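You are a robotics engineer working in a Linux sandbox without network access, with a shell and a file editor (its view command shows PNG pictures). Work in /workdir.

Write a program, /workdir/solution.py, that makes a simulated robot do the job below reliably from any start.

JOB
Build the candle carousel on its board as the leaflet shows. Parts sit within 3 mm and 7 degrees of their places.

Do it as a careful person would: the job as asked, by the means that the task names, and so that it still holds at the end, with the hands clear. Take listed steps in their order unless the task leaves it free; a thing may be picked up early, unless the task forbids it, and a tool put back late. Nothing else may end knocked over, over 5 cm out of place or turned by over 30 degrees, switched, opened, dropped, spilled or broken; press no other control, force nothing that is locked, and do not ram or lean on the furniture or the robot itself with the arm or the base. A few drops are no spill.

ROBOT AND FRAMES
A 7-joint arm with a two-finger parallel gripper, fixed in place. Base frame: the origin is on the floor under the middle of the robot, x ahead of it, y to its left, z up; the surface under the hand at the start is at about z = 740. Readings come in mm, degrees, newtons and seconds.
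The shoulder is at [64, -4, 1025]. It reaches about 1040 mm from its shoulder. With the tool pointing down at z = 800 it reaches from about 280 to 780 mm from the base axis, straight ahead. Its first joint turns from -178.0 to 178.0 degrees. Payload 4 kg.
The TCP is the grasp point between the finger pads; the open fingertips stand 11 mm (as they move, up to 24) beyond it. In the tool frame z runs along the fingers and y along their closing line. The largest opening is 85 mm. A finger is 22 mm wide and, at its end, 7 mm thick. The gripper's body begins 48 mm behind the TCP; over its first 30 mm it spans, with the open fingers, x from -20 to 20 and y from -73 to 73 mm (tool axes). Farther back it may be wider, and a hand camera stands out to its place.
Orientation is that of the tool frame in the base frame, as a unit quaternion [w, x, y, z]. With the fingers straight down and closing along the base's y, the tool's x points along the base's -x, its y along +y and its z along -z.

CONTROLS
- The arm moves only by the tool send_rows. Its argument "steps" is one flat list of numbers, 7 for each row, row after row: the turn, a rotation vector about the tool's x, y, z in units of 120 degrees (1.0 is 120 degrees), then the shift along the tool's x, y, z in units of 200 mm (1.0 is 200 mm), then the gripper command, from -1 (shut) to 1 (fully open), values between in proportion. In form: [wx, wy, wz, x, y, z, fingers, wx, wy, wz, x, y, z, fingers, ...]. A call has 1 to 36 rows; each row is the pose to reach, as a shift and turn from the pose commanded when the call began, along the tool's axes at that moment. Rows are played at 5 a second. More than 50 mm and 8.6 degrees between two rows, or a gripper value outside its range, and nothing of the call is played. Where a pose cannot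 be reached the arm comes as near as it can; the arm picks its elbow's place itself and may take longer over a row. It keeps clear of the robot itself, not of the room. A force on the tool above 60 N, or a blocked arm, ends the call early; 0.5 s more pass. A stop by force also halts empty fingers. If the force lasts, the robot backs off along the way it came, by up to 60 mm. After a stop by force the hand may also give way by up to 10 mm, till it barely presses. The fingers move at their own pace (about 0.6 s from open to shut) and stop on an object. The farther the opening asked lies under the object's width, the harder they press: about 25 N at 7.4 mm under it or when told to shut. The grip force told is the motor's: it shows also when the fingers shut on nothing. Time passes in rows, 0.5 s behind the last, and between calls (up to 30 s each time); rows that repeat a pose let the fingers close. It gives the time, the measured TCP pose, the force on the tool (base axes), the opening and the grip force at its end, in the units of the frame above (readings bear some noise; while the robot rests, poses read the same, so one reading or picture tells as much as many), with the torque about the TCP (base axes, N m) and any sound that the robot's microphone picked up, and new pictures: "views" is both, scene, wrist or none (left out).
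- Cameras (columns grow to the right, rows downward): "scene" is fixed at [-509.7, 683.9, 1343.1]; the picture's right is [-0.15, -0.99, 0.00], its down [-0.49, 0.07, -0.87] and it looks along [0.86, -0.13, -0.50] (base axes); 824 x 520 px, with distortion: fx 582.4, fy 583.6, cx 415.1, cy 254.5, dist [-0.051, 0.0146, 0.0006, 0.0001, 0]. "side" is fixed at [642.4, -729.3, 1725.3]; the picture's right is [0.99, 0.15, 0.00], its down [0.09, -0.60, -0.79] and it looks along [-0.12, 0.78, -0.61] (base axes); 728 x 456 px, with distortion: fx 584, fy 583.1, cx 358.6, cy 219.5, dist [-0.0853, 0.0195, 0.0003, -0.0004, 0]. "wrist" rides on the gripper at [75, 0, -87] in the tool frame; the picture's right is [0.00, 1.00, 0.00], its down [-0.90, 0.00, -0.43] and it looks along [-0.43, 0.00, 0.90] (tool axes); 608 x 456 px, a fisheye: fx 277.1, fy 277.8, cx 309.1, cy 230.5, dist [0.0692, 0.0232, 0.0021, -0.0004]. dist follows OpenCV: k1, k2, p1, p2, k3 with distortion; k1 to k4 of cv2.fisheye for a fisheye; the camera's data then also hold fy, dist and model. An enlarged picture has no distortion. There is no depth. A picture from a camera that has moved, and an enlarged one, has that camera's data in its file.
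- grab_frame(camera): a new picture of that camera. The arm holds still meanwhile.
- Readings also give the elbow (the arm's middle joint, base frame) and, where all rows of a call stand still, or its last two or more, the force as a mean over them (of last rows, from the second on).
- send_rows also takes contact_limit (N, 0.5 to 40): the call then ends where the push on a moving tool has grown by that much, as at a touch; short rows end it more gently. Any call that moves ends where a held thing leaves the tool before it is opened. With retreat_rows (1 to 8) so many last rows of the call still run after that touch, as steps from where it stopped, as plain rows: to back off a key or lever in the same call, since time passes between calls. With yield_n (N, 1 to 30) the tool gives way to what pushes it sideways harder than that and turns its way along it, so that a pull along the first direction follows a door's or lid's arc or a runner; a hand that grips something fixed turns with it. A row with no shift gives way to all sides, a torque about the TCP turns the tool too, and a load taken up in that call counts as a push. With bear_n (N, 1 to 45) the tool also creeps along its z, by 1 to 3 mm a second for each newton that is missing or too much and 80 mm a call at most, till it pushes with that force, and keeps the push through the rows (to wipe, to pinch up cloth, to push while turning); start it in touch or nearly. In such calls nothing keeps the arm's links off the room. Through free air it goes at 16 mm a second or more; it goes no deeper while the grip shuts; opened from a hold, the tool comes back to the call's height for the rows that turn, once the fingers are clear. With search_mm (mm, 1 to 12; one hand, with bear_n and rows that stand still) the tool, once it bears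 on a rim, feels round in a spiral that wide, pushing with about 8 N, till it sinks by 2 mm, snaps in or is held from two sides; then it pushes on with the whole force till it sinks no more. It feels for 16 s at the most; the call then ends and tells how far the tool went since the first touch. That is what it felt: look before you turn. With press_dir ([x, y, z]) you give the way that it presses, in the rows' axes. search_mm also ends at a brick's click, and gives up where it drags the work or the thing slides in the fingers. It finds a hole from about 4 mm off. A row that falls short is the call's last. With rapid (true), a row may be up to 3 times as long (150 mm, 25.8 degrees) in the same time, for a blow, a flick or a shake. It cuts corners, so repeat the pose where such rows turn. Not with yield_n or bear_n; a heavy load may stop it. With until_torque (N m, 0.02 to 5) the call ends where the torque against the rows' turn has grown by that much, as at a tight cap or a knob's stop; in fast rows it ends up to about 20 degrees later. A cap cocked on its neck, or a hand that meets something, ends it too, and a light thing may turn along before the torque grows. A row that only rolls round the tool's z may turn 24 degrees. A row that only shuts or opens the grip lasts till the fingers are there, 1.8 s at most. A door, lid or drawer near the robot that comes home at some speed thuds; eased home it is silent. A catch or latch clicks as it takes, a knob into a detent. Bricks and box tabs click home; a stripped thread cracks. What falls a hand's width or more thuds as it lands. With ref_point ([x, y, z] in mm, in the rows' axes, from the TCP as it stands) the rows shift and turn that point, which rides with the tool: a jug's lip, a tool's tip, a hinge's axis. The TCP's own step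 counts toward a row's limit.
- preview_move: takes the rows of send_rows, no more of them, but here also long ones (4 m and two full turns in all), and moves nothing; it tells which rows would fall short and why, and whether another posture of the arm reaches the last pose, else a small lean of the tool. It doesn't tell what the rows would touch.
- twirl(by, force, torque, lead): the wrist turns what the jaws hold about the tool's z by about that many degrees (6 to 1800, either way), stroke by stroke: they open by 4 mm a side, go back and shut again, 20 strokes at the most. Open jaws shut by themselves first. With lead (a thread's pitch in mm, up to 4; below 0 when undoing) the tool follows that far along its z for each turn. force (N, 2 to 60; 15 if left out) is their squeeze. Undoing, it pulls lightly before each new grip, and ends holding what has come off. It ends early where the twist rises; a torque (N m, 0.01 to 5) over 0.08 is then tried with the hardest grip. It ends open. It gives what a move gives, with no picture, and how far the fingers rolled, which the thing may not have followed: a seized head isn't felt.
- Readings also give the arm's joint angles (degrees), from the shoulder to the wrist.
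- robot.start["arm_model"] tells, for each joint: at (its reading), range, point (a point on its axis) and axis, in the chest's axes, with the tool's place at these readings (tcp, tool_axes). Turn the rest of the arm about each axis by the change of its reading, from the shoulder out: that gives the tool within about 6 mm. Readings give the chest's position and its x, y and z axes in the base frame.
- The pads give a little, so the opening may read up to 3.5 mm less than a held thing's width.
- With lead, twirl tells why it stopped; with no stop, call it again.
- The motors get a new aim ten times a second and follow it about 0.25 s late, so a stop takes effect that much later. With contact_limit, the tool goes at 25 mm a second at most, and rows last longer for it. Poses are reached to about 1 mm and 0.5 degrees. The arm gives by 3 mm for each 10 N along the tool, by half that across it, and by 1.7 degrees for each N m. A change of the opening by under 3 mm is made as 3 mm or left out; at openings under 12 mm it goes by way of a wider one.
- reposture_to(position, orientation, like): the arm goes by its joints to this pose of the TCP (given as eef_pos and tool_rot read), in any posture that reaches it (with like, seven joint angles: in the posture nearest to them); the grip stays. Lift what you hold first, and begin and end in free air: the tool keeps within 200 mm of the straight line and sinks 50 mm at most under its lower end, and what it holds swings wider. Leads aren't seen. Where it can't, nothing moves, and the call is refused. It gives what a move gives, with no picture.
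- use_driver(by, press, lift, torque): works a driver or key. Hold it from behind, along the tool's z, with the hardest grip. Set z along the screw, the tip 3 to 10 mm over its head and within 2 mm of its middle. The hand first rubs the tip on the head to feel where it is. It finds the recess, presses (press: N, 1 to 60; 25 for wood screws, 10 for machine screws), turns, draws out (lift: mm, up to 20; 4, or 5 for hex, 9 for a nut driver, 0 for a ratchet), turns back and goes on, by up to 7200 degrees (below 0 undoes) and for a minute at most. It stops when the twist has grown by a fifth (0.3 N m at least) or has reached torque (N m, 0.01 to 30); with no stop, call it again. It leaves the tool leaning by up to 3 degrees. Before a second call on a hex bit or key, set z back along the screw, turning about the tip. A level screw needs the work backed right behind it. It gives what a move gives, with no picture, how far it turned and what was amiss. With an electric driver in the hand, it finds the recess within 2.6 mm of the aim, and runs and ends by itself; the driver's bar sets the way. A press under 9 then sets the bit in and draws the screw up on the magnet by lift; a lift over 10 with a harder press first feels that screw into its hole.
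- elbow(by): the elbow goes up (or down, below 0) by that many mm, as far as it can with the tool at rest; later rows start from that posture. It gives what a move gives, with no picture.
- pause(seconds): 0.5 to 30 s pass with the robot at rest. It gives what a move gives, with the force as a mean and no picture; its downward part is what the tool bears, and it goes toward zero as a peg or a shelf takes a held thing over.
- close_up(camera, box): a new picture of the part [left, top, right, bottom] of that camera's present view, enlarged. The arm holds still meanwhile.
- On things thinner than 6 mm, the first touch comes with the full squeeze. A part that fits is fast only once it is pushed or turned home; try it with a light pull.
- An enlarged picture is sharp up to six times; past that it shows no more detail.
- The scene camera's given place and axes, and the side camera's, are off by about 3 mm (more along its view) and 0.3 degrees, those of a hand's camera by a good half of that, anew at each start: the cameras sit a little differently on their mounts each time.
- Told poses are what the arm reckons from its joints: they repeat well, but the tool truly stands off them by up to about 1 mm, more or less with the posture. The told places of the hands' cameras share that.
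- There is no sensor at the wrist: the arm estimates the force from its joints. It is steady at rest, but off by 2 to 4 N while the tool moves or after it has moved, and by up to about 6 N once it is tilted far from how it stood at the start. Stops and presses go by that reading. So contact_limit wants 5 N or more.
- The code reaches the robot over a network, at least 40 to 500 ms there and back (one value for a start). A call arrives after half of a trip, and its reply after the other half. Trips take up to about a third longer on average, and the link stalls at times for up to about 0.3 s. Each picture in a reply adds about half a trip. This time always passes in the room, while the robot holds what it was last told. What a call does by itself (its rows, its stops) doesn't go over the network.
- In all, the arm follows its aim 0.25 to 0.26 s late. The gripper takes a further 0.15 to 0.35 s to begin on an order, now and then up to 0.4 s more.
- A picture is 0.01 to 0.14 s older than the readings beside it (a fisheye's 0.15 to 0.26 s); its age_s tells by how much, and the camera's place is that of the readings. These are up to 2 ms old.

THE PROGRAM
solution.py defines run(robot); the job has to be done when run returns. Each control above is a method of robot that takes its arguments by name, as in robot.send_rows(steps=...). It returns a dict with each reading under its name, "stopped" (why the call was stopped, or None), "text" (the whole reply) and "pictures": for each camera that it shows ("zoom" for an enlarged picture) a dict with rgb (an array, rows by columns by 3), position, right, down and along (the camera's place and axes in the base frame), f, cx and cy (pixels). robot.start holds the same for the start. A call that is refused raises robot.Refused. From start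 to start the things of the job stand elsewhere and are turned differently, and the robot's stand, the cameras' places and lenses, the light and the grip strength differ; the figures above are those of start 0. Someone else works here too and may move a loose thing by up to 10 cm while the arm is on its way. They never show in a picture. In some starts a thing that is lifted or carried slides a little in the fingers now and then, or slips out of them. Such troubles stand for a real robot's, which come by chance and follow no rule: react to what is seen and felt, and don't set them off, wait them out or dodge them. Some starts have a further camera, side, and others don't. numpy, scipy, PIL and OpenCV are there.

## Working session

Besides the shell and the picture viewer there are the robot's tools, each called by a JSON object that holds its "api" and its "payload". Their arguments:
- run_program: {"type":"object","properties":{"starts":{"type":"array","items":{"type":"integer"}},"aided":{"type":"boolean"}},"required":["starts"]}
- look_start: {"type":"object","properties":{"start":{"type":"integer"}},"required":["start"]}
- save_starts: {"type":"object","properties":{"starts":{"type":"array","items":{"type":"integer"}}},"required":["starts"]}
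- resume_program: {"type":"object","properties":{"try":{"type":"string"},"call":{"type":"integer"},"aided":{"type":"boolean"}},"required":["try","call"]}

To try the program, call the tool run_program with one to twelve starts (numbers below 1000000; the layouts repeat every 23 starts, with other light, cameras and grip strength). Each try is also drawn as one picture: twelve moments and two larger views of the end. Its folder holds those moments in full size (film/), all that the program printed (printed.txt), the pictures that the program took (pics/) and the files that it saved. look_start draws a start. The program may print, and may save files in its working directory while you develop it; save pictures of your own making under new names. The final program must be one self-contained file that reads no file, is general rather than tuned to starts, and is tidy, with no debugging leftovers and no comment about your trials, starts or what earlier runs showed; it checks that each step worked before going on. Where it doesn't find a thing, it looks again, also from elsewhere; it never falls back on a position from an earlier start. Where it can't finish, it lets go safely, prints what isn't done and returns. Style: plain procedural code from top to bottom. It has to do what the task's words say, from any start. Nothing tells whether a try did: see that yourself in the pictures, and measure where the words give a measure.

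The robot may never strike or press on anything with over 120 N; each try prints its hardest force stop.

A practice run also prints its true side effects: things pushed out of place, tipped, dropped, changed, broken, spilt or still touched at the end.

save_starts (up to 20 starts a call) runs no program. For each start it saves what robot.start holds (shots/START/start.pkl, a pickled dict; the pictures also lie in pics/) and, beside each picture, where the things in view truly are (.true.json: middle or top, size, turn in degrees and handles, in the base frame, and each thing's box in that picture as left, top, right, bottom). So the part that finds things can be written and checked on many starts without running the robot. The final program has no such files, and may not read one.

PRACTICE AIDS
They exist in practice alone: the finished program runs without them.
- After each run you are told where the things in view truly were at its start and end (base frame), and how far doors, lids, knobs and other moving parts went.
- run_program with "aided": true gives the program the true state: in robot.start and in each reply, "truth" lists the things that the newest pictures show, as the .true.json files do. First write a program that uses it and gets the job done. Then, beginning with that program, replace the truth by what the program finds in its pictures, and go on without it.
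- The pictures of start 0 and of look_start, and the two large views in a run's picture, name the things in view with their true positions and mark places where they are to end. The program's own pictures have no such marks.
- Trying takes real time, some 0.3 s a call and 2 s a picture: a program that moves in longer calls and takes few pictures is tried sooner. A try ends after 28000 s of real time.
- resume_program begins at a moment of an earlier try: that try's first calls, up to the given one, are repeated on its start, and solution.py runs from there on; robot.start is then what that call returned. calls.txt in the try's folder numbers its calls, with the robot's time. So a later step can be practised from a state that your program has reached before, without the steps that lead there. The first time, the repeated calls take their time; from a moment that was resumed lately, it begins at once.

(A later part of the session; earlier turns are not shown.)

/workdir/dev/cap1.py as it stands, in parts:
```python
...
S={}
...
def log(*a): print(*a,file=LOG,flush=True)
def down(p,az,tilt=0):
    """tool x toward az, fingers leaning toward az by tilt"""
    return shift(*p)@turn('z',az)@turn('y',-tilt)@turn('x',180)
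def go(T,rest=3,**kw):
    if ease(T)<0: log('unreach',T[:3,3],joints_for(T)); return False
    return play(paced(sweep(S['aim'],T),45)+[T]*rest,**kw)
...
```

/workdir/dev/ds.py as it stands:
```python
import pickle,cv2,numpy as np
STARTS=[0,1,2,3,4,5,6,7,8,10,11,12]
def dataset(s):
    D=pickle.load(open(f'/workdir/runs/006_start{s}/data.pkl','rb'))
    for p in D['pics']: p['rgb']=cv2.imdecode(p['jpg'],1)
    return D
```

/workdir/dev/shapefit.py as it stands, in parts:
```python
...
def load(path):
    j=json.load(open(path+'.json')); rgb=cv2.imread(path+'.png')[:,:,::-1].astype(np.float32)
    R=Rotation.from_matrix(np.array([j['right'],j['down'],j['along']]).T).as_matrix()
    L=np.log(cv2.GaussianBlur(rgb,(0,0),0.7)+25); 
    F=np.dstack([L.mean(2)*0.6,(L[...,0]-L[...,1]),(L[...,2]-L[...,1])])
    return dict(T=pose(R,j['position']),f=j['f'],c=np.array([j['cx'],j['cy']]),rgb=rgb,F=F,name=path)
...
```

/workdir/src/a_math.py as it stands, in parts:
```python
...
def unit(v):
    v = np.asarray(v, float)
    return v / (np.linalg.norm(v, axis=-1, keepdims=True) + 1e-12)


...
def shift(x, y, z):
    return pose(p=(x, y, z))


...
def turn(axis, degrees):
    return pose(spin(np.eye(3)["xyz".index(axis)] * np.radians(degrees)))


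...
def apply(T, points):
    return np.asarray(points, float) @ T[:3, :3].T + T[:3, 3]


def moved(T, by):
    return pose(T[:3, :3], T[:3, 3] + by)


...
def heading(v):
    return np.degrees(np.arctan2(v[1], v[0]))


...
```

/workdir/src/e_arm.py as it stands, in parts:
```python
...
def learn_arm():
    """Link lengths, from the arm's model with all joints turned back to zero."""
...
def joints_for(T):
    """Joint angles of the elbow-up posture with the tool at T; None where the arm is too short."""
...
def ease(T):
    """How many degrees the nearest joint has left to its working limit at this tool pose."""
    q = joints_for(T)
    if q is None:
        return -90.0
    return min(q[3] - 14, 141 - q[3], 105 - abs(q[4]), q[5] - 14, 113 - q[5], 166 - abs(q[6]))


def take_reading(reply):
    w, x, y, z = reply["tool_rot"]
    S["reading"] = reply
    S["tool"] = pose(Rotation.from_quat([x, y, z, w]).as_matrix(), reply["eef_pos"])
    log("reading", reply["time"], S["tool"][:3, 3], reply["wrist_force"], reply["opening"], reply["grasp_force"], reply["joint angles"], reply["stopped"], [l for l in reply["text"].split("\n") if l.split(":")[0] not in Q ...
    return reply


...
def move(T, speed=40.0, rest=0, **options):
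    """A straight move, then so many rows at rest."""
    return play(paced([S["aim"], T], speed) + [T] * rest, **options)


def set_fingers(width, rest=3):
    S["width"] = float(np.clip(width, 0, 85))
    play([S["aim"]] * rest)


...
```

View /workdir/start0/pics/000_scene.png

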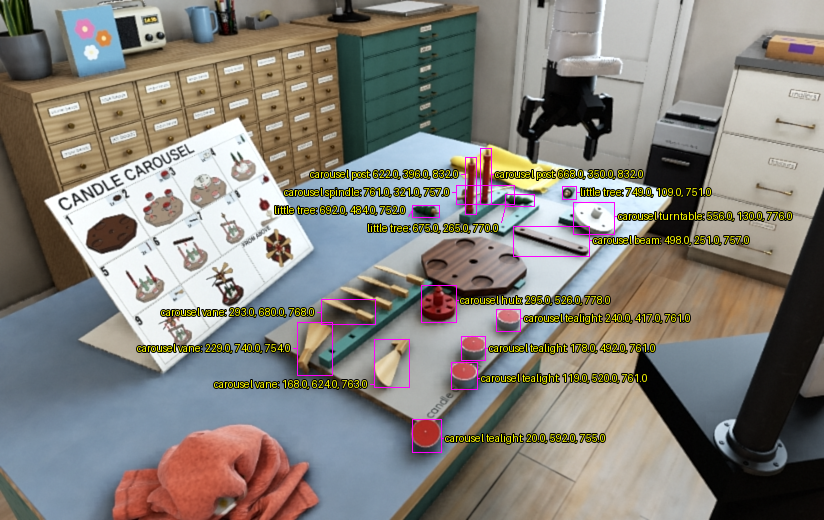

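```bash
cd /workdir && ls runs/002_start0/pics runs/004_start14/pics runs/005_start0/pics runs/005_start1/pics | grep -v json | tr '\n' ' '; cat mont.py; cat dev/f4.py | head -60; cat shots/0/pics/000_scene.true.json | head -60
```

```text
runs/002_start0/pics: 000_scene.png 000_side.png 000_wrist.png 001_zoom.png 002_zoom.png 003_zoom.png 004_zoom.png 005_zoom.png 006_zoom.png 007_zoom.png 008_zoom.png  runs/004_start14/pics: 000_scene.png 000_side.png 000_wrist.png 001_zoom.png 002_zoom.png 003_zoom.png 004_zoom.png 005_zoom.png  runs/005_start0/pics: 000_scene.png 000_side.png 000_wrist.png 004_zoom.png 009_zoom.png 010_zoom.png 011_zoom.png 016_zoom.png 021_zoom.png 026_zoom.png 031_zoom.png 036_zoom.png 041_zoom.png 046_zoom.png 051_zoom.png 056_zoom.png 061_zoom.png 066_zoom.png 071_zoom.png 076_zoom.png 081_zoom.png  runs/005_start1/pics: 000_scene.png 000_side.png 000_wrist.png 004_zoom.png 009_zoom.png 010_zoom.png 011_zoom.png 017_zoom.png 021_zoom.png 025_zoom.png import sys
from PIL import Image, ImageDraw
out,cols,size=sys.argv[1],int(sys.argv[2]),int(sys.argv[3]); fs=sys.argv[4:]
ims=[Image.open(f).convert('RGB') for f in fs]
ims=[i.resize((size,int(size*i.height/i.width)),Image.LANCZOS) if i.width!=size else i for i in ims]
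h=max(i.height for i in ims)
W=Image.new('RGB',(cols*size,h*((len(ims)+cols-1)//cols)))
for k,(f,i) in enumerate(zip(fs,ims)):
    ImageDraw.Draw(i).text((3,3),f.split('/')[-1],fill=(255,255,0))
    W.paste(i,((k%cols)*size,(k//cols)*h))
W.save(out)
exec(open('/workdir/dev/shapefit.py').read())
C=np.load('/workdir/dev/C.npy'); ims=[]
s=open('/workdir/dev/f3.py').read(); exec(s[s.index('def vane'):s.index('v,v1,v2=load')])
par.update(pitch=35,w1=21,w2=20.5,w3=17,w4=9,w0=6,b0=22,zb=6)
v,v1,v2=load(P0%56),load(P0%61),load(P0%66); v3=load(P0%66)
Tr=np.load('/workdir/dev/Tr.npy')
T=shift(167.5,624,763.5)@turn('z',152)@turn('x',-79)@shift(-48,0,-4)
I=[[T,[v],[3,3,3,5,5,5]],[T.copy(),[v1],[3,3,3,5,5,5]],[Tr,[v2],[3,3,1,2,2,3]],[moved(Tr,[32.5,-32.5,0]),[v3],[3,3,1,2,2,3]]]
free=[k for k in par if k not in('px','b0','b1','b2','b3','b4')]
I2=[[T,[v,v1],[3,3,3,5,5,5]]]+I[2:]
par,im=fit(vane,par,free,I2,C=C,Ls=(24,24,20,16,14,10,7,5,4,3,3),prior=0.1)
par,im=fit(vane,par,[k for k in par if k!='b5'],I2,C=C,Ls=(7,5,4,3,3),prior=0.5); ims+=im
sh=make_shape(*vane(par)); print(sh['corners'].min(0),sh['corners'].max(0)); print([apply(i[0],sh['corners'])[:,2].min() for i in I2])
print(np.degrees(np.arccos(I2[0][0][2,2])))
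save(ims[:3],'/workdir/v/a.png',3,560)
# rectified board views
B=shift(419.1,434,0)@turn('z',-45)
def rect(v,z,B,x0,x1,y0,y1,s=2):
    xs,ys=np.meshgrid(np.arange(x0,x1,1/s),np.arange(y1,y0,-1/s)); X=apply(B,np.c_[xs.ravel(),ys.ravel(),np.full(xs.size,z)])
    u=proj(v,X).reshape(*xs.shape,2).astype(np.float32); return cv2.remap(v['rgb'],u[...,0],u[...,1],cv2.INTER_LINEAR)[:,:,::-1].astype(np.uint8)
def bp(v,u,z,B): return apply(inverse(B),at_z(v,u,z))[:2].round(1)
B1=moved(B,[-35.36,-106.07,0]); w=load(P1%17)
print('postrack top',[bp(w,u,774,B1) for u in [(75,206),(128,191),(110,233),(214,493),(165,505)]])
print('treerack top',[bp(w,u,764,B1) for u in [(283,153),(265,193),(296,308),(327,421),(359,450),(313,461)]])
print('ttrack top',[bp(w,u,768,B1) for u in [(392,102),(483,77),(506,166),(416,191),(450,133)]])
print('board',bp(w,(2,120),752,B1),bp(w,(575,2),752,B1),bp(load(P0%9),(449,230),752,B))
print('vane slot',bp(v2,(84,91),766,B),bp(v2,(23,91),766,B),bp(v2,(124,91),766,B), apply(inverse(B),I2[1][0][:3,3]),apply(inverse(B),I2[2][0][:3,3]))
print('post',apply(inverse(B),[[621.3,395.7,0],[667.5,349.8,0]]))
{"time_s": 0.0, "things": [{"name": "carousel tealight", "centre": [20.0, 592.0, 755.0], "size": [38.0, 38.0, 18.0], "yaw": 35.0, "tilt": 22, "foot_top_z": [737.0, 773.0], "box": [412, 419, 441, 452]}, {"name": "carousel tealight", "centre": [119.0, 520.0, 761.0], "size": [38.0, 38.0, 18.0], "yaw": -148.0, "tilt": 0, "foot_top_z": [752.0, 769.0], "box": [451, 362, 477, 389]}, {"name": "carousel tealight", "centre": [178.0, 492.0, 761.0], "size": [38.0, 38.0, 18.0], "yaw": 131.0, "tilt": 0, "foot_top_z": [752.0, 769.0], "box": [461, 336, 485, 360]}, {"name": "carousel tealight", "centre": [240.0, 417.0, 761.0], "size": [38.0, 38.0, 18.0], "yaw": -67.0, "tilt": 0, "foot_top_z":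 [752.0, 769.0], "box": [496, 309, 520, 331]}, {"name": "carousel post", "centre": [622.0, 396.0, 832.0], "size": [18.0, 18.0, 142.0], "yaw": -45.0, "tilt": 0, "foot_top_z": [761.0, 903.0], "box": [465, 157, 476, 214]}, {"name": "carousel post", "centre": [668.0, 350.0, 832.0], "size": [18.0, 18.0, 142.0], "yaw": -45.0, "tilt": 0, "foot_top_z": [761.0, 903.0], "box": [480, 148, 491, 204]}, {"name": "carousel turntable", "centre": [556.0, 130.0, 776.0], "size": [91.0, 91.0, 47.0], "yaw": -70.0, "tilt": 20, "foot_top_z": [736.0, 817.0], "box": [573, 202, 614, 234]}, {"name": "little tree", "centre": [749.0, 109.0, 751.0], "size": [27.0, 27.0, 74.0], "yaw": 78.0, "tilt": 97, "foot_top_z": [730.0, 772.0], "box": [562, 186, 576, 199]}, {"name": "little tree", "centre": [692.0, 484.0, 752.0], "size": [27.0, 27.0, 74.0], "yaw": 138.0, "tilt": 96, "foot_top_z": [733.0, 771.0], "box": [412, 205, 439, 217]}, {"name": "little tree", "centre": [675.0, 265.0, 770.0], "size": [27.0, 27.0, 74.0], "yaw": -5.0, "tilt": 78, "foot_top_z": [746.0, 793.0], "box": [505, 194, 534, 206]}, {"name": "carousel beam", "centre": [498.0, 251.0, 757.0], "size": [164.0, 24.0, 11.0], "yaw": 45.0, "tilt": 0, "foot_top_z": [752.0, 763.0], "box": [513, 226, 589, 256]}, {"name": "carousel spindle", "centre": [761.0, 321.0, 757.0], "size": [38.0, 38.0, 174.0], "yaw": -158.0, "tilt": 88, "foot_top_z": [732.0, 782.0], "box": [456, 185, 514, 204]}, {"name": "carousel hub", "centre": [295.0, 526.0, 778.0], "size": [59.0, 59.0, 52.0], "yaw": 110.0, "tilt": 0, "foot_top_z": [752.0, 804.0], "box": [421, 285, 456, 322]}, {"name": "carousel vane", "centre": [229.0, 740.0, 754.0], "size": [107.0, 36.0, 30.0], "yaw": -18.0, "tilt": 15, "foot_top_z": [733.0, 775.0], "box": [297, 322, 332, 375]}, {"name": "carousel vane",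 "centre": [168.0, 624.0, 763.0], "size": [107.0, 36.0, 30.0], "yaw": 152.0, "tilt": 79, "foot_top_z": [737.0, 789.0], "box": [374, 339, 409, 387]}, {"name": "carousel vane", "centre": [293.0, 680.0, 768.0], "size": [107.0, 36.0, 30.0], "yaw": 45.0, "tilt": 2, "foot_top_z": [751.0, 785.0], "box": [321, 299, 375, 324]}]}
```

```bash
cd /workdir && cat > /tmp/m.py <<'E'
import sys; sys.path.insert(0,'/workdir/dev')
from ds import *
D=dataset(int(sys.argv[1]))
ims=[p['rgb'][:,:,::-1] for p in D['pics'] if p['tag']=='survey']
while len(ims)%3: ims.append(ims[0]*0)
cv2.imwrite('/workdir/v/s.png',np.vstack([np.hstack(ims[i:i+3]) for i in range(0,len(ims),3)]))
E
python /tmp/m.py 0
```

```text
(no output)
```

View /workdir/v/s.png

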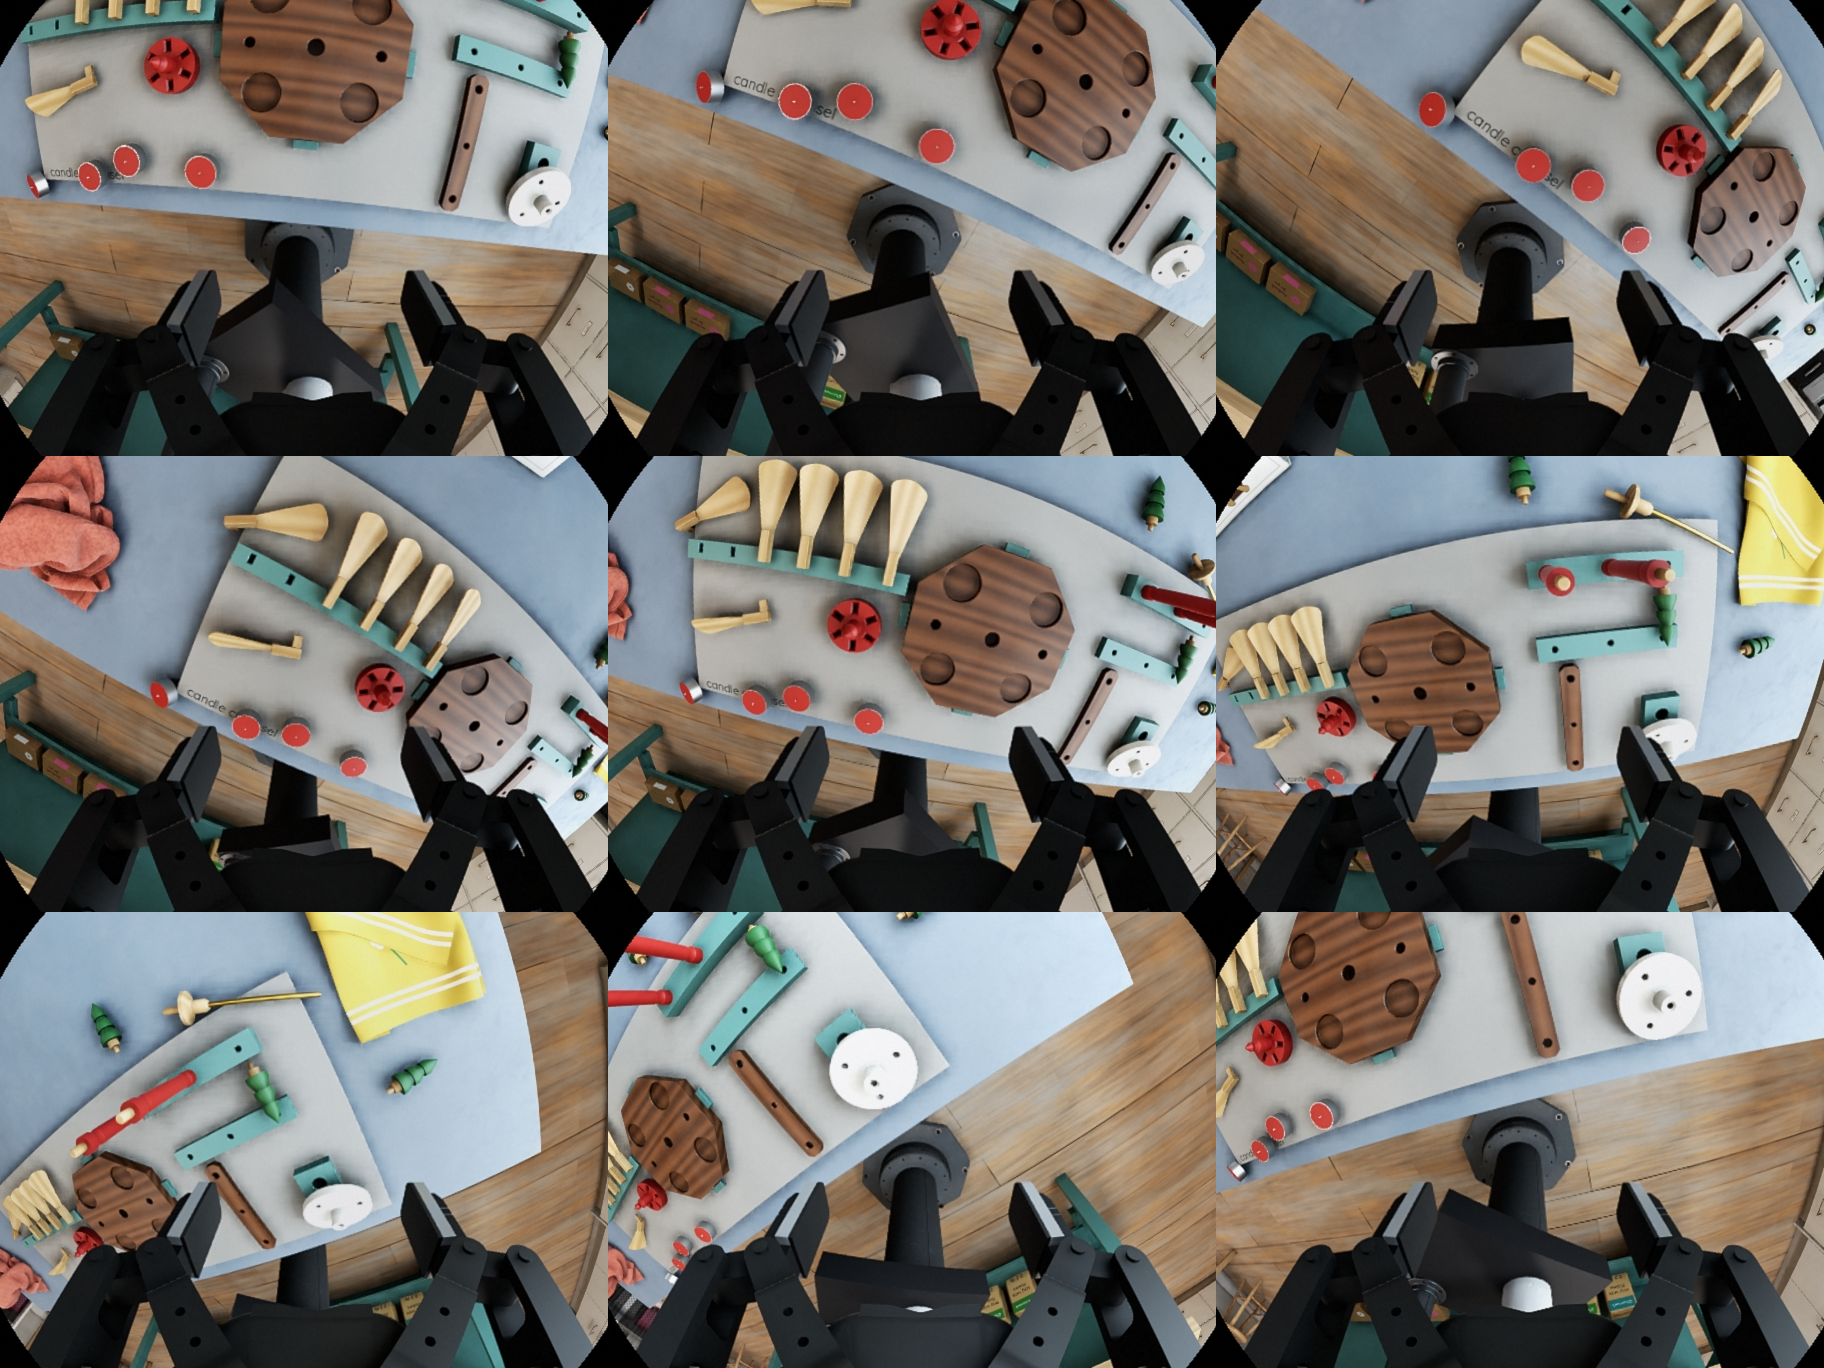

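```bash
cd /workdir && python mont.py v/a.png 3 560 runs/002_start0/pics/00{1,2,3,4,5,6}_zoom.png && python mont.py v/b.png 3 560 runs/004_start14/pics/00{1,2,3,4,5}_zoom.png
```

```text
(no output)
```

View /workdir/v/a.png

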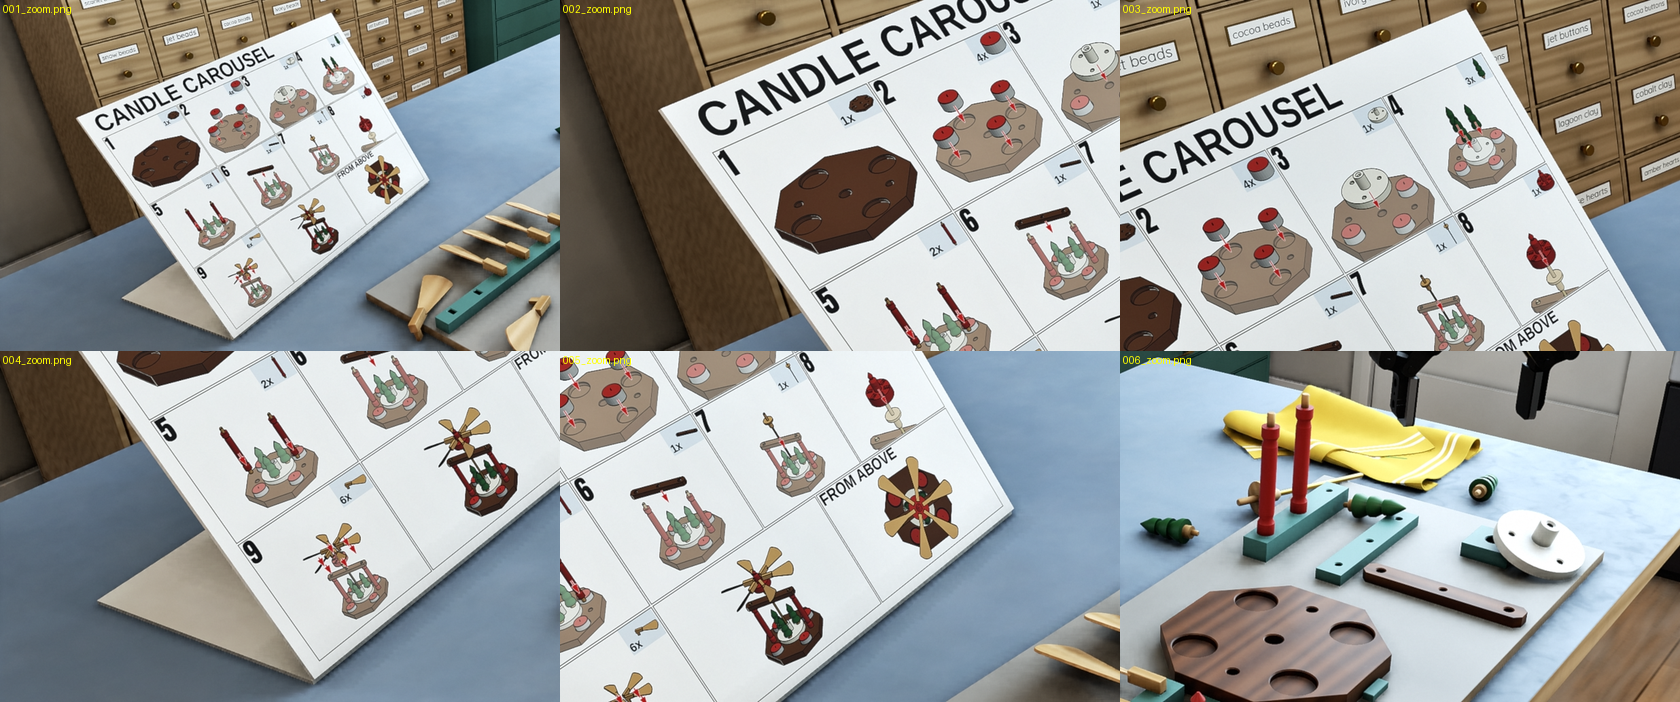

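View /workdir/v/b.png

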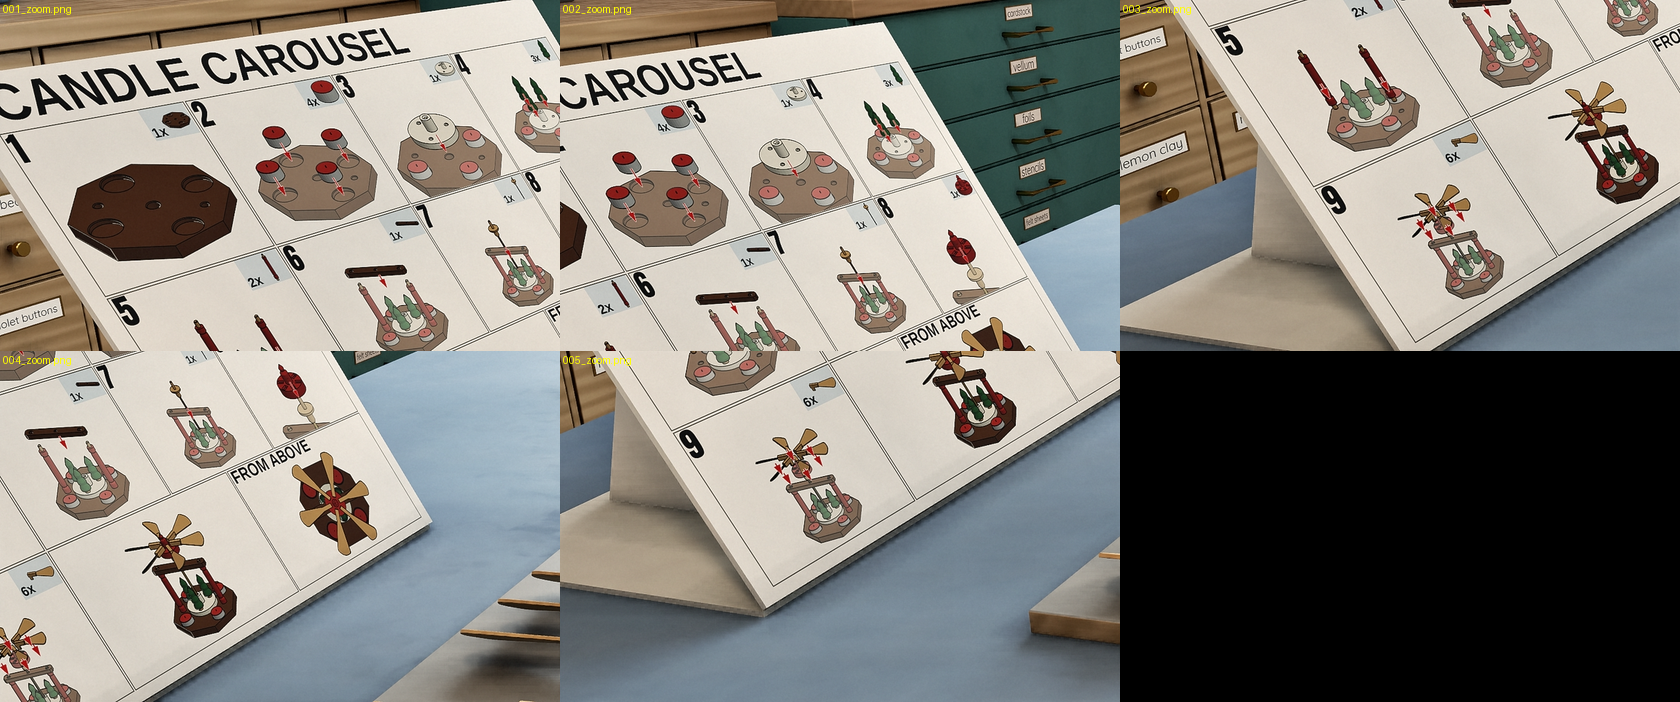

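```bash
cd /workdir && cat > /tmp/q.py <<'E'
import json,numpy as np,cv2,pickle
j=json.load(open('shots/0/pics/000_scene.json')); print(j)
K=np.array([[j['f'],0,j['cx']],[0,j['fy'],j['cy']],[0,0,1]]);R=np.array([j['right'],j['down'],j['along']]).T;c=np.array(j['position'])
def ray(u): return R@np.r_[cv2.undistortPoints(np.array([[u]],float),K,np.array(j['dist']))[0,0],1]
def at(u,z): d=ray(u); return c+d*(z-c[2])/d[2]
print(at((162,373),740),at((313,246),740),at((80,340),740))
for z in (900,950,1000): print(at((44,197),z),at((238,118),z))
for s in range(20):
    t=json.load(open(f'shots/{s}/pics/000_scene.true.json'))['things']
    print(s,[(x['name'][9:],x['centre'],x['tilt'],x['yaw']) for x in t if 'hub' in x['name'] or 'turnt' in x['name']])
E
python /tmp/q.py
```

```text
{'position': [-509.7, 683.9, 1343.1], 'right': [-0.1458, -0.9893, 0.0], 'down': [-0.4933, 0.0727, -0.8668], 'along': [0.8576, -0.1264, -0.4986], 'f': 582.4, 'cx': 415.1, 'cy': 254.5, 'fy': 583.6, 'dist': [-0.051, 0.0146, 0.0006, 0.0001, 0], 'model': 'radial', 'age_s': 0.024}
[221.80267407 972.11559005 740.        ] [595.38802066 741.30868419 740.        ] [ 325.96691107 1129.13167449  740.        ]
[ 569.94386524 1232.60753326  900.        ] [1024.30668604  924.29331941  900.        ]
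[ 448.11539929 1170.69063715  950.        ] [851.20730824 897.1670139  950.        ]
[ 326.28693334 1108.77374105 1000.        ] [ 678.10793044  870.0407084  1000.        ]
0 [('turntable', [556.0, 130.0, 776.0], 20, -70.0), ('hub', [295.0, 526.0, 778.0], 0, 110.0)]
1 [('turntable', [473.0, 32.0, 775.0], 0, -118.0), ('hub', [252.0, 419.0, 778.0], 0, -35.0)]
2 [('turntable', [431.0, -248.0, 776.0], 3, -89.0), ('hub', [406.0, 266.0, 778.0], 0, -153.0)]
3 [('turntable', [367.0, -401.0, 776.0], 3, 165.0), ('hub', [425.0, 160.0, 778.0], 0, -90.0)]
4 [('turntable', [612.0, 79.0, 776.0], 20, 88.0), ('hub', [330.0, 483.0, 778.0], 0, 77.0)]
5 [('turntable', [354.0, -309.0, 776.0], 20, 138.0), ('hub', [429.0, 187.0, 778.0], 0, -169.0)]
6 [('turntable', [462.0, 31.0, 775.0], 0, -102.0), ('hub', [197.0, 477.0, 778.0], 0, 67.0)]
7 [('turntable', [642.0, 17.0, 776.0], 4, 105.0), ('hub', [250.0, 392.0, 778.0], 0, 146.0)]
8 [('turntable', [589.0, 112.0, 776.0], 5, 103.0), ('hub', [256.0, 470.0, 778.0], 0, -133.0)]
9 [('turntable', [609.0, 91.0, 775.0], 0, 119.0), ('hub', [272.0, 538.0, 778.0], 0, -78.0)]
10 [('turntable', [695.0, 44.0, 776.0], 2, -146.0), ('hub', [293.0, 449.0, 778.0], 0, -45.0)]
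11 [('turntable', [549.0, 105.0, 776.0], 2, 23.0), ('hub', [258.0, 555.0, 778.0], 0, -45.0)]
12 [('turntable', [624.0, -4.0, 776.0], 4, 85.0), ('hub', [243.0, 440.0, 778.0], 0, 24.0)]
13 [('turntable', [570.0, 32.0, 763.0], 0, 163.0), ('hub', [223.0, 520.0, 778.0], 0, -45.0)]
14 [('turntable', [371.0, -244.0, 776.0], 3, -145.0), ('hub', [479.0, 213.0, 778.0], 0, -30.0)]
15 [('turntable', [585.0, 88.0, 776.0], 3, 155.0), ('hub', [223.0, 520.0, 778.0], 0, -45.0)]
16 [('turntable', [315.0, -357.0, 775.0], 0, -163.0), ('hub', [425.0, 210.0, 778.0], 0, -90.0)]
17 [('turntable', [562.0, 205.0, 776.0], 3, 151.0), ('hub', [226.0, 305.0, 774.0], 19, -37.0)]
18 [('turntable', [531.0, 98.0, 776.0], 3, 152.0), ('hub', [166.0, 460.0, 778.0], 0, 59.0)]
19 [('turntable', [590.0, 164.0, 776.0], 20, 64.0), ('hub', [293.0, 520.0, 778.0], 0, -45.0)]
```

```bash
cd /workdir && cat > dev/cap2.py <<'E'
exec(open('/workdir/dev/cap1.py').read().split('def run')[0])
def pix(p,X):
    R=np.array([p['right'],p['down'],p['along']]).T; Y=(np.array(X,float)-p['position'])@R
    if p.get('model')=='fisheye':
        return cv2.fisheye.distortPoints((Y[:2]/Y[2]).reshape(1,1,2),np.array([[p['f'],0,p['cx']],[0,p['fy'],p['cy']],[0,0,1]]),np.array(p['dist']))[0,0]
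    return p['f']*Y[:2]/Y[2]+[p['cx'],p['cy']]
def run(robot):
    S['robot']=robot; take_reading(robot.start); S['aim']=S['tool']; S['width']=85; learn_arm()
    sc=robot.start['pictures']['scene']; D=[]
    def zoom(cam,X,h,tag):
        p=sc if cam=='scene' else robot.grab_frame(camera='wrist')['pictures']['wrist']
        u=pix(p,X); H,W=p['rgb'].shape[:2]; w=h*(W/H if cam=='scene' else 1)
        u=np.clip(u,[w+1,h+1],[W-w-1,H-h-1])
        z=robot.close_up(camera=cam,box=[int(u[0]-w),int(u[1]-h),int(u[0]+w),int(u[1]+h)])['pictures']['zoom']
        z=dict(z); z.update(tag=tag,tool=S['tool'],opening=S['reading']['opening']); D.append(z)
    th=robot.start['truth']; tt=[t for t in th if 'turnt' in t['name']][0]; hub=[t for t in th if 'hub' in t['name']][0]
    if tt['tilt']>10:
        go(down([330,690,1000],60,62),rest=4)
        c=np.array([448,918,875.]); e=np.array([.85,-.526,0]); up=unit([80,124,270.])
        zoom('wrist',c,170,'leaf')
        zoom('wrist',c+e*55-up*100,50,'leaf')
        zoom('wrist',c-e*55-up*100,50,'leaf')
        zoom('wrist',c+e*160,50,'leaf')
        zoom('wrist',c+e*55,50,'leaf')
        zoom('wrist',c+e*55+up*80,50,'leaf')
        zoom('wrist',c+e*160+up*80,50,'leaf')
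        go(down([250,500,1050],60,0))
        # silhouettes
        P=np.array([60,560,1040.]); v=unit(P+[0,0,60]-sc['position']); az=heading(v); 
        el=np.degrees(np.arcsin(-v[2]))
        for k,(a,ws) in enumerate(((0,(85,45,20,0)),(90,(85,0)))):
            T=shift(*P)@turn('z',az)@turn('y',el)@turn('z',a)@turn('x',180)
            log(ease(T),joints_for(T))
            go(T,rest=4)
            for w in ws:
                set_fingers(w,2); zoom('scene',P+[0,0,85],130,f'sil{a}_{w}')
    else:
        for t,dz,w in ((tt,16,40),(hub,2,40)):
            c=np.array(t['centre'],float); az=heading(c-[60,0,0])
            set_fingers(w,1); go(down(c+[0,0,150],az)); move(down(c+[0,0,dz+12],az),20,rest=2,contact_limit=15); G=S['aim']; set_fingers(0,2)
            move(down(c+[0,0,200],az),20,rest=3)
            zoom('wrist',S['tool'][:3,3]+[0,0,-20],100,'held')
            P=np.array([60,560,1100.]); v=unit(P-sc['position']); a=heading(v); el=np.degrees(np.arcsin(-v[2]))
            for tilt in (0,45):
                T=shift(*P)@turn('z',a)@turn('y',el+tilt)@turn('z',90)@turn('x',180)
                log(ease(T),joints_for(T)); go(T,rest=4); zoom('scene',apply(T,[0,0,20]),55,'under')
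            go(down(c+[0,0,200],az)); move(moved(G,[0,0,1]),20,rest=2); set_fingers(50,2); move(down(c+[0,0,200],az),30)
        P=[t['centre'] for t in th if 'post' in t['name']]; B=shift(*np.mean(P,0)[:2],0)@turn('z',-45)@shift(-202.5,-116,0)
        set_fingers(0,2)
        for x,y,z in ((202,32,764),(290,-55,768),(50,50,763),(20,-35,768),(-100,-100,752)):
            c=apply(B,[x,y,z]); az=heading(c-[60,0,0])
            if x==50: az=0
            go(down(c+[0,0,215],az)); move(down(c+[0,0,45],az),30,rest=2); move(down(c+[0,0,10],az),2,contact_limit=8); f=take_reading(robot.pause(seconds=0.5)); print(x,y,S['tool'][:3,3],f['wrist_force']); move(down(c+[0,0,215],az),30)
    pickle.dump(D,open('data.pkl','wb'))
E
cp dev/cap2.py solution.py
```

```text
(no output)
```

{"api": "run_program", "payload": {"starts": [0,1], "aided": true}}

```text
start 0: the program ran to its end; ended at 30 s after 29 calls; force stops 0; side effects: none; picture: runs/007_start0/film.png
truly, at the start (base frame, mm): carousel tealight middle [20.0, 592.0, 755.0], turned 35.0 degrees; carousel tealight middle [119.0, 520.0, 761.0], turned -148.0 degrees; carousel tealight middle [178.0, 492.0, 761.0], turned 131.0 degrees; carousel tealight middle [240.0, 417.0, 761.0], turned -67.0 degrees; carousel post middle [622.0, 396.0, 832.0], turned -45.0 degrees; carousel post middle [668.0, 350.0, 832.0], turned -45.0 degrees; carousel turntable middle [556.0, 130.0, 776.0], turned -70.0 degrees; little tree middle [749.0, 109.0, 751.0], turned 78.0 degrees; little tree middle [692.0, 484.0, 752.0], turned 138.0 degrees; little tree middle [675.0, 265.0, 770.0], turned -5.0 degrees; carousel beam middle [498.0, 251.0, 757.0], turned 45.0 degrees; carousel spindle middle [761.0,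 321.0, 757.0], turned -158.0 degrees; carousel hub middle [295.0, 526.0, 778.0], turned 110.0 degrees; carousel vane middle [229.0, 740.0, 754.0], turned -18.0 degrees; carousel vane middle [168.0, 624.0, 763.0], turned 152.0 degrees; carousel vane middle [293.0, 680.0, 768.0], turned 45.0 degrees
truly, at the end (base frame, mm): carousel tealight middle [20.0, 592.0, 755.0], turned 35.0 degrees; carousel tealight middle [119.0, 520.0, 761.0], turned -148.0 degrees; carousel tealight middle [178.0, 492.0, 761.0], turned 131.0 degrees; carousel tealight middle [240.0, 417.0, 761.0], turned -67.0 degrees; carousel post middle [622.0, 396.0, 832.0], turned -45.0 degrees; carousel post middle [668.0, 350.0, 832.0], turned -45.0 degrees; carousel turntable middle [556.0, 130.0, 776.0], turned -70.0 degrees; little tree middle [749.0, 109.0, 751.0], turned 78.0 degrees; little tree middle [692.0, 484.0, 752.0], turned 138.0 degrees; little tree middle [675.0, 265.0, 770.0], turned -5.0 degrees; carousel beam middle [498.0, 251.0, 757.0], turned 45.0 degrees; carousel spindle middle [761.0, 321.0, 757.0], turned -158.0 degrees; carousel hub middle [295.0, 526.0, 778.0], turned 110.0 degrees; carousel vane middle [229.0, 740.0, 754.0], turned -18.0 degrees; carousel vane middle [168.0, 624.0, 763.0], turned 152.0 degrees; carousel vane middle [293.0, 680.0, 768.0], turned 45.0 degrees

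start 1: the program ran to its end; ended at 152 s after 57 calls; force stops 0; side effects: none; picture: runs/007_start1/film.png
truly, at the start (base frame, mm): carousel tealight middle [75.0, 448.0, 761.0], turned 62.0 degrees; carousel tealight middle [153.0, 505.0, 761.0], turned 92.0 degrees; carousel tealight middle [177.0, 291.0, 757.0], turned 8.0 degrees; carousel tealight middle [281.0, 238.0, 761.0], turned 120.0 degrees; carousel post middle [587.0, 290.0, 832.0], turned -45.0 degrees; carousel post middle [633.0, 244.0, 832.0], turned -45.0 degrees; carousel turntable middle [473.0, 32.0, 775.0], turned -118.0 degrees; little tree middle [686.0, 370.0, 752.0], turned 125.0 degrees; little tree middle [640.0, 147.0, 789.0], turned 55.0 degrees; little tree middle [625.0, 88.0, 789.0], turned -149.0 degrees; carousel beam middle [463.0, 145.0, 757.0], turned 45.0 degrees; carousel spindle middle [745.0, 325.0, 752.0], turned 129.0 degrees; carousel hub middle [252.0, 419.0, 778.0], turned -35.0 degrees; carousel vane middle [193.0, 639.0, 768.0], turned 45.0 degrees; carousel vane middle [225.0, 606.0, 768.0], turned 45.0 degrees; carousel vane middle [258.0, 573.0, 768.0], turned 45.0 degrees
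truly, at the end (base frame, mm): carousel tealight middle [75.0, 448.0, 761.0], turned 62.0 degrees; carousel tealight middle [153.0, 505.0, 761.0], turned 92.0 degrees; carousel tealight middle [177.0, 291.0, 757.0], turned 8.0 degrees; carousel tealight middle [281.0, 238.0, 761.0], turned 120.0 degrees; carousel post middle [587.0, 290.0, 832.0], turned -45.0 degrees; carousel post middle [633.0, 245.0, 832.0], turned -46.0 degrees; carousel turntable middle [473.0, 31.0, 775.0], turned -118.0 degrees; little tree middle [686.0, 370.0, 752.0], turned 125.0 degrees; little tree middle [640.0, 147.0, 789.0], turned 55.0 degrees; little tree middle [625.0, 88.0, 789.0], turned -149.0 degrees; carousel beam middle [463.0, 145.0, 757.0], turned 45.0 degrees; carousel spindle middle [745.0, 325.0, 753.0], turned 129.0 degrees; carousel hub middle [252.0, 418.0, 778.0], turned -47.0 degrees; carousel vane middle [193.0, 639.0, 768.0], turned 45.0 degrees; carousel vane middle [225.0, 606.0, 768.0], turned 45.0 degrees; carousel vane middle [258.0, 573.0, 768.0], turned 45.0 degrees
202 32 [551.  208.7 788. ] [-0.5, -0.2, 1.3]
290 -55 [550.5  84.3 792.1] [-0.7, 1.7, -0.2]
50 50 [455.3 328.3 787.9] [-0.3, 0.6, 0.5]
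20 -35 [374.4 289.2 794. ] [-0.8, 0.1, 3.6]
-100 -100 [243.  327.6 776. ] [0.3, 0.3, -0.1]
```

```bash
cd /workdir && cat > /tmp/q.py <<'E'
import pickle,cv2,numpy as np
D=pickle.load(open('runs/007_start0/data.pkl','rb'))
ims=[d['rgb'][:,:,::-1] for d in D if d['tag']=='leaf'][:6]
cv2.imwrite('v/a.png',np.vstack([np.hstack(ims[:3]),np.hstack(ims[3:6])]))
ims=[d['rgb'][:,:,::-1] for d in D if d['tag'][:3]=='sil']
ims=[cv2.resize(i,(618,390)) for i in ims]
cv2.imwrite('v/b.png',np.vstack([np.hstack(ims[:3]),np.hstack(ims[3:6])]))
D=pickle.load(open('runs/007_start1/data.pkl','rb'))
ims=[cv2.resize(d['rgb'][:,:,::-1],(int(390*d['rgb'].shape[1]/d['rgb'].shape[0]),390)) for d in D]
cv2.imwrite('v/c.png',np.vstack([np.hstack(ims[:3]),np.hstack(ims[3:6])]))
E
python /tmp/q.py; grep -v "aim err" runs/007_start1/log.txt | cut -c1-220 | tail -32
```

```text
-90.0 None
unreach [  60.  560. 1100.] None
reading 77.6 [251.7 418.9 977.9] [0.9, 1.0, -0.8] 18.0 30.7 [82.7, 24.8, 25.8, 89.6, -11.4, 68.1, 10.7] None []
reading 80.1 [251.6 418.7 833.9] [0.2, 0.7, 0.5] 0.0 23.4 [79.7, 36.1, 21.8, 101.4, -17.7, 46.0, 16.1] stopped in row 9: the held thing left the tool; the commanded pose is now the measured one ['heard: thud', 'stopped i
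reading 82.0 [251.5 418.6 833.9] [0.2, 0.6, 0.2] 50.4 0.1 [79.7, 36.0, 21.7, 101.5, -17.7, 45.8, 16.1] None []
reading 84.1 [251.8 419.  978.6] [-0.8, 0.9, -0.9] 50.4 0.1 [82.5, 24.7, 25.5, 89.6, -11.2, 68.1, 10.6] None []
reading 86.2 [251.9 419.1 978.1] [-0.8, 0.8, -0.9] 0.0 24.1 [82.4, 24.8, 25.5, 89.5, -11.2, 68.2, 10.6] None []
reading 89.7 [550.7 208.1 978.8] [-0.4, 1.5, -1.0] 0.0 24.3 [43.1, 36.2, 37.4, 73.8, -21.8, 77.1, 17.0] None []
reading 92.4 [550.5 208.6 808.4] [0.2, 1.4, 0.7] 0.0 24.0 [41.0, 47.5, 31.8, 87.1, -29.0, 53.9, 23.1] None []
reading 96.3 [551.  208.5 788. ] [-0.3, -0.3, 1.8] 0.0 24.1 [40.3, 49.3, 30.5, 87.7, -29.8, 51.4, 23.6] stopped in row 15: the force on the tool changed by as much as was asked; the commanded pose now lies on the row's l
reading 97.7 [551.  208.7 788. ] [-0.5, -0.2, 1.3] 0.0 23.7 [40.3, 49.3, 30.5, 87.7, -29.8, 51.4, 23.6] None []
reading 100.2 [549.3 208.4 979.8] [0.7, 1.3, -0.4] 0.0 24.0 [43.1, 35.6, 36.4, 74.4, -20.6, 76.2, 15.5] None []
reading 102.5 [549.8  84.4 983.5] [0.7, 0.1, 0.4] 0.0 24.4 [34.6, 31.7, 41.5, 82.0, -21.4, 74.1, 17.9] None []
reading 105.2 [549.9  84.1 813.2] [-0.8, 0.3, 0.1] 0.0 24.5 [30.7, 43.9, 34.4, 95.3, -30.8, 50.3, 25.8] None []
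reading 109.1 [550.3  84.2 792. ] [-1.0, 1.4, 0.3] 0.0 24.1 [29.7, 45.9, 32.8, 95.9, -31.9, 47.7, 26.6] stopped in row 15: the force on the tool changed by as much as was asked; the commanded pose now lies on the row's l
reading 110.5 [550.5  84.3 792.1] [-0.7, 1.7, -0.2] 0.0 24.1 [29.7, 45.9, 32.8, 96.0, -31.9, 47.6, 26.6] None []
reading 113.0 [551.   85.2 983.4] [-1.0, 0.6, 0.0] 0.0 23.9 [33.6, 31.7, 39.8, 81.5, -20.4, 74.1, 17.4] None []
reading 115.9 [455.1 329.  976.6] [-0.5, 0.3, -0.1] 0.0 24.2 [63.6, 34.7, 41.8, 78.6, -23.1, 75.3, -21.0] None []
reading 118.6 [455.3 327.8 806.5] [-0.4, 0.6, 0.1] 0.0 23.7 [60.4, 46.5, 35.0, 91.7, -31.8, 52.2, -13.7] None []
reading 122.2 [455.2 328.3 787.9] [-0.3, 0.6, 0.3] 0.0 24.3 [59.7, 48.1, 33.7, 92.3, -32.7, 49.9, -13.1] stopped in row 14: the force on the tool changed by as much as was asked; the commanded pose now lies on the row's 
reading 123.6 [455.3 328.3 787.9] [-0.3, 0.6, 0.5] 0.0 24.2 [59.7, 48.1, 33.7, 92.2, -32.7, 49.9, -13.0] None []
reading 126.2 [455.4 328.4 978.6] [-1.4, 1.1, -0.5] 0.0 24.1 [63.0, 34.3, 40.8, 78.5, -22.3, 75.4, -21.5] None []
reading 129.1 [374.4 289.4 983. ] [0.8, 0.0, 0.2] 0.0 23.9 [66.2, 20.9, 32.9, 95.7, -12.2, 66.8, 12.2] None []
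reading 131.8 [374.1 288.6 813. ] [-0.4, 0.8, -0.9] 0.0 24.1 [60.1, 35.8, 25.5, 109.2, -22.8, 40.1, 21.4] None []
reading 135.4 [374.5 289.2 794.1] [-0.3, 0.4, 1.0] 0.0 23.4 [58.8, 37.9, 23.8, 109.8, -24.0, 37.3, 22.3] stopped in row 14: the force on the tool changed by as much as was asked; the commanded pose now lies on the row's 
reading 136.8 [374.4 289.2 794. ] [-0.8, 0.1, 3.6] 0.0 24.3 [58.8, 37.9, 23.8, 109.8, -24.0, 37.3, 22.3] None []
reading 139.3 [373.2 289.4 983.4] [-0.3, 1.1, -0.8] 0.0 24.0 [65.5, 20.5, 31.6, 95.9, -11.5, 66.6, 11.9] None []
reading 141.8 [242.3 327.3 966.6] [1.0, 1.0, 0.7] 0.0 24.6 [78.7, 14.3, 22.5, 106.4, -6.3, 60.5, 7.4] None []
reading 144.5 [243.1 327.2 796. ] [-0.2, -0.5, 0.5] 0.0 24.5 [72.4, 32.5, 16.2, 119.5, -17.5, 30.2, 17.7] None []
reading 148.3 [243.  327.6 776. ] [0.3, 0.3, 0.6] 0.0 23.7 [71.0, 35.3, 14.4, 120.1, -18.6, 26.8, 18.7] stopped in row 14: the force on the tool changed by as much as was asked; the commanded pose now lies on the row's l
reading 149.7 [243.  327.6 776. ] [0.3, 0.3, -0.1] 0.0 23.8 [71.0, 35.3, 14.4, 120.1, -18.6, 26.8, 18.7] None []
reading 152.2 [242.1 327.7 967.3] [-0.3, 1.0, -0.3] 0.0 23.4 [79.8, 14.1, 23.3, 106.7, -6.1, 60.1, 6.6] None []
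```

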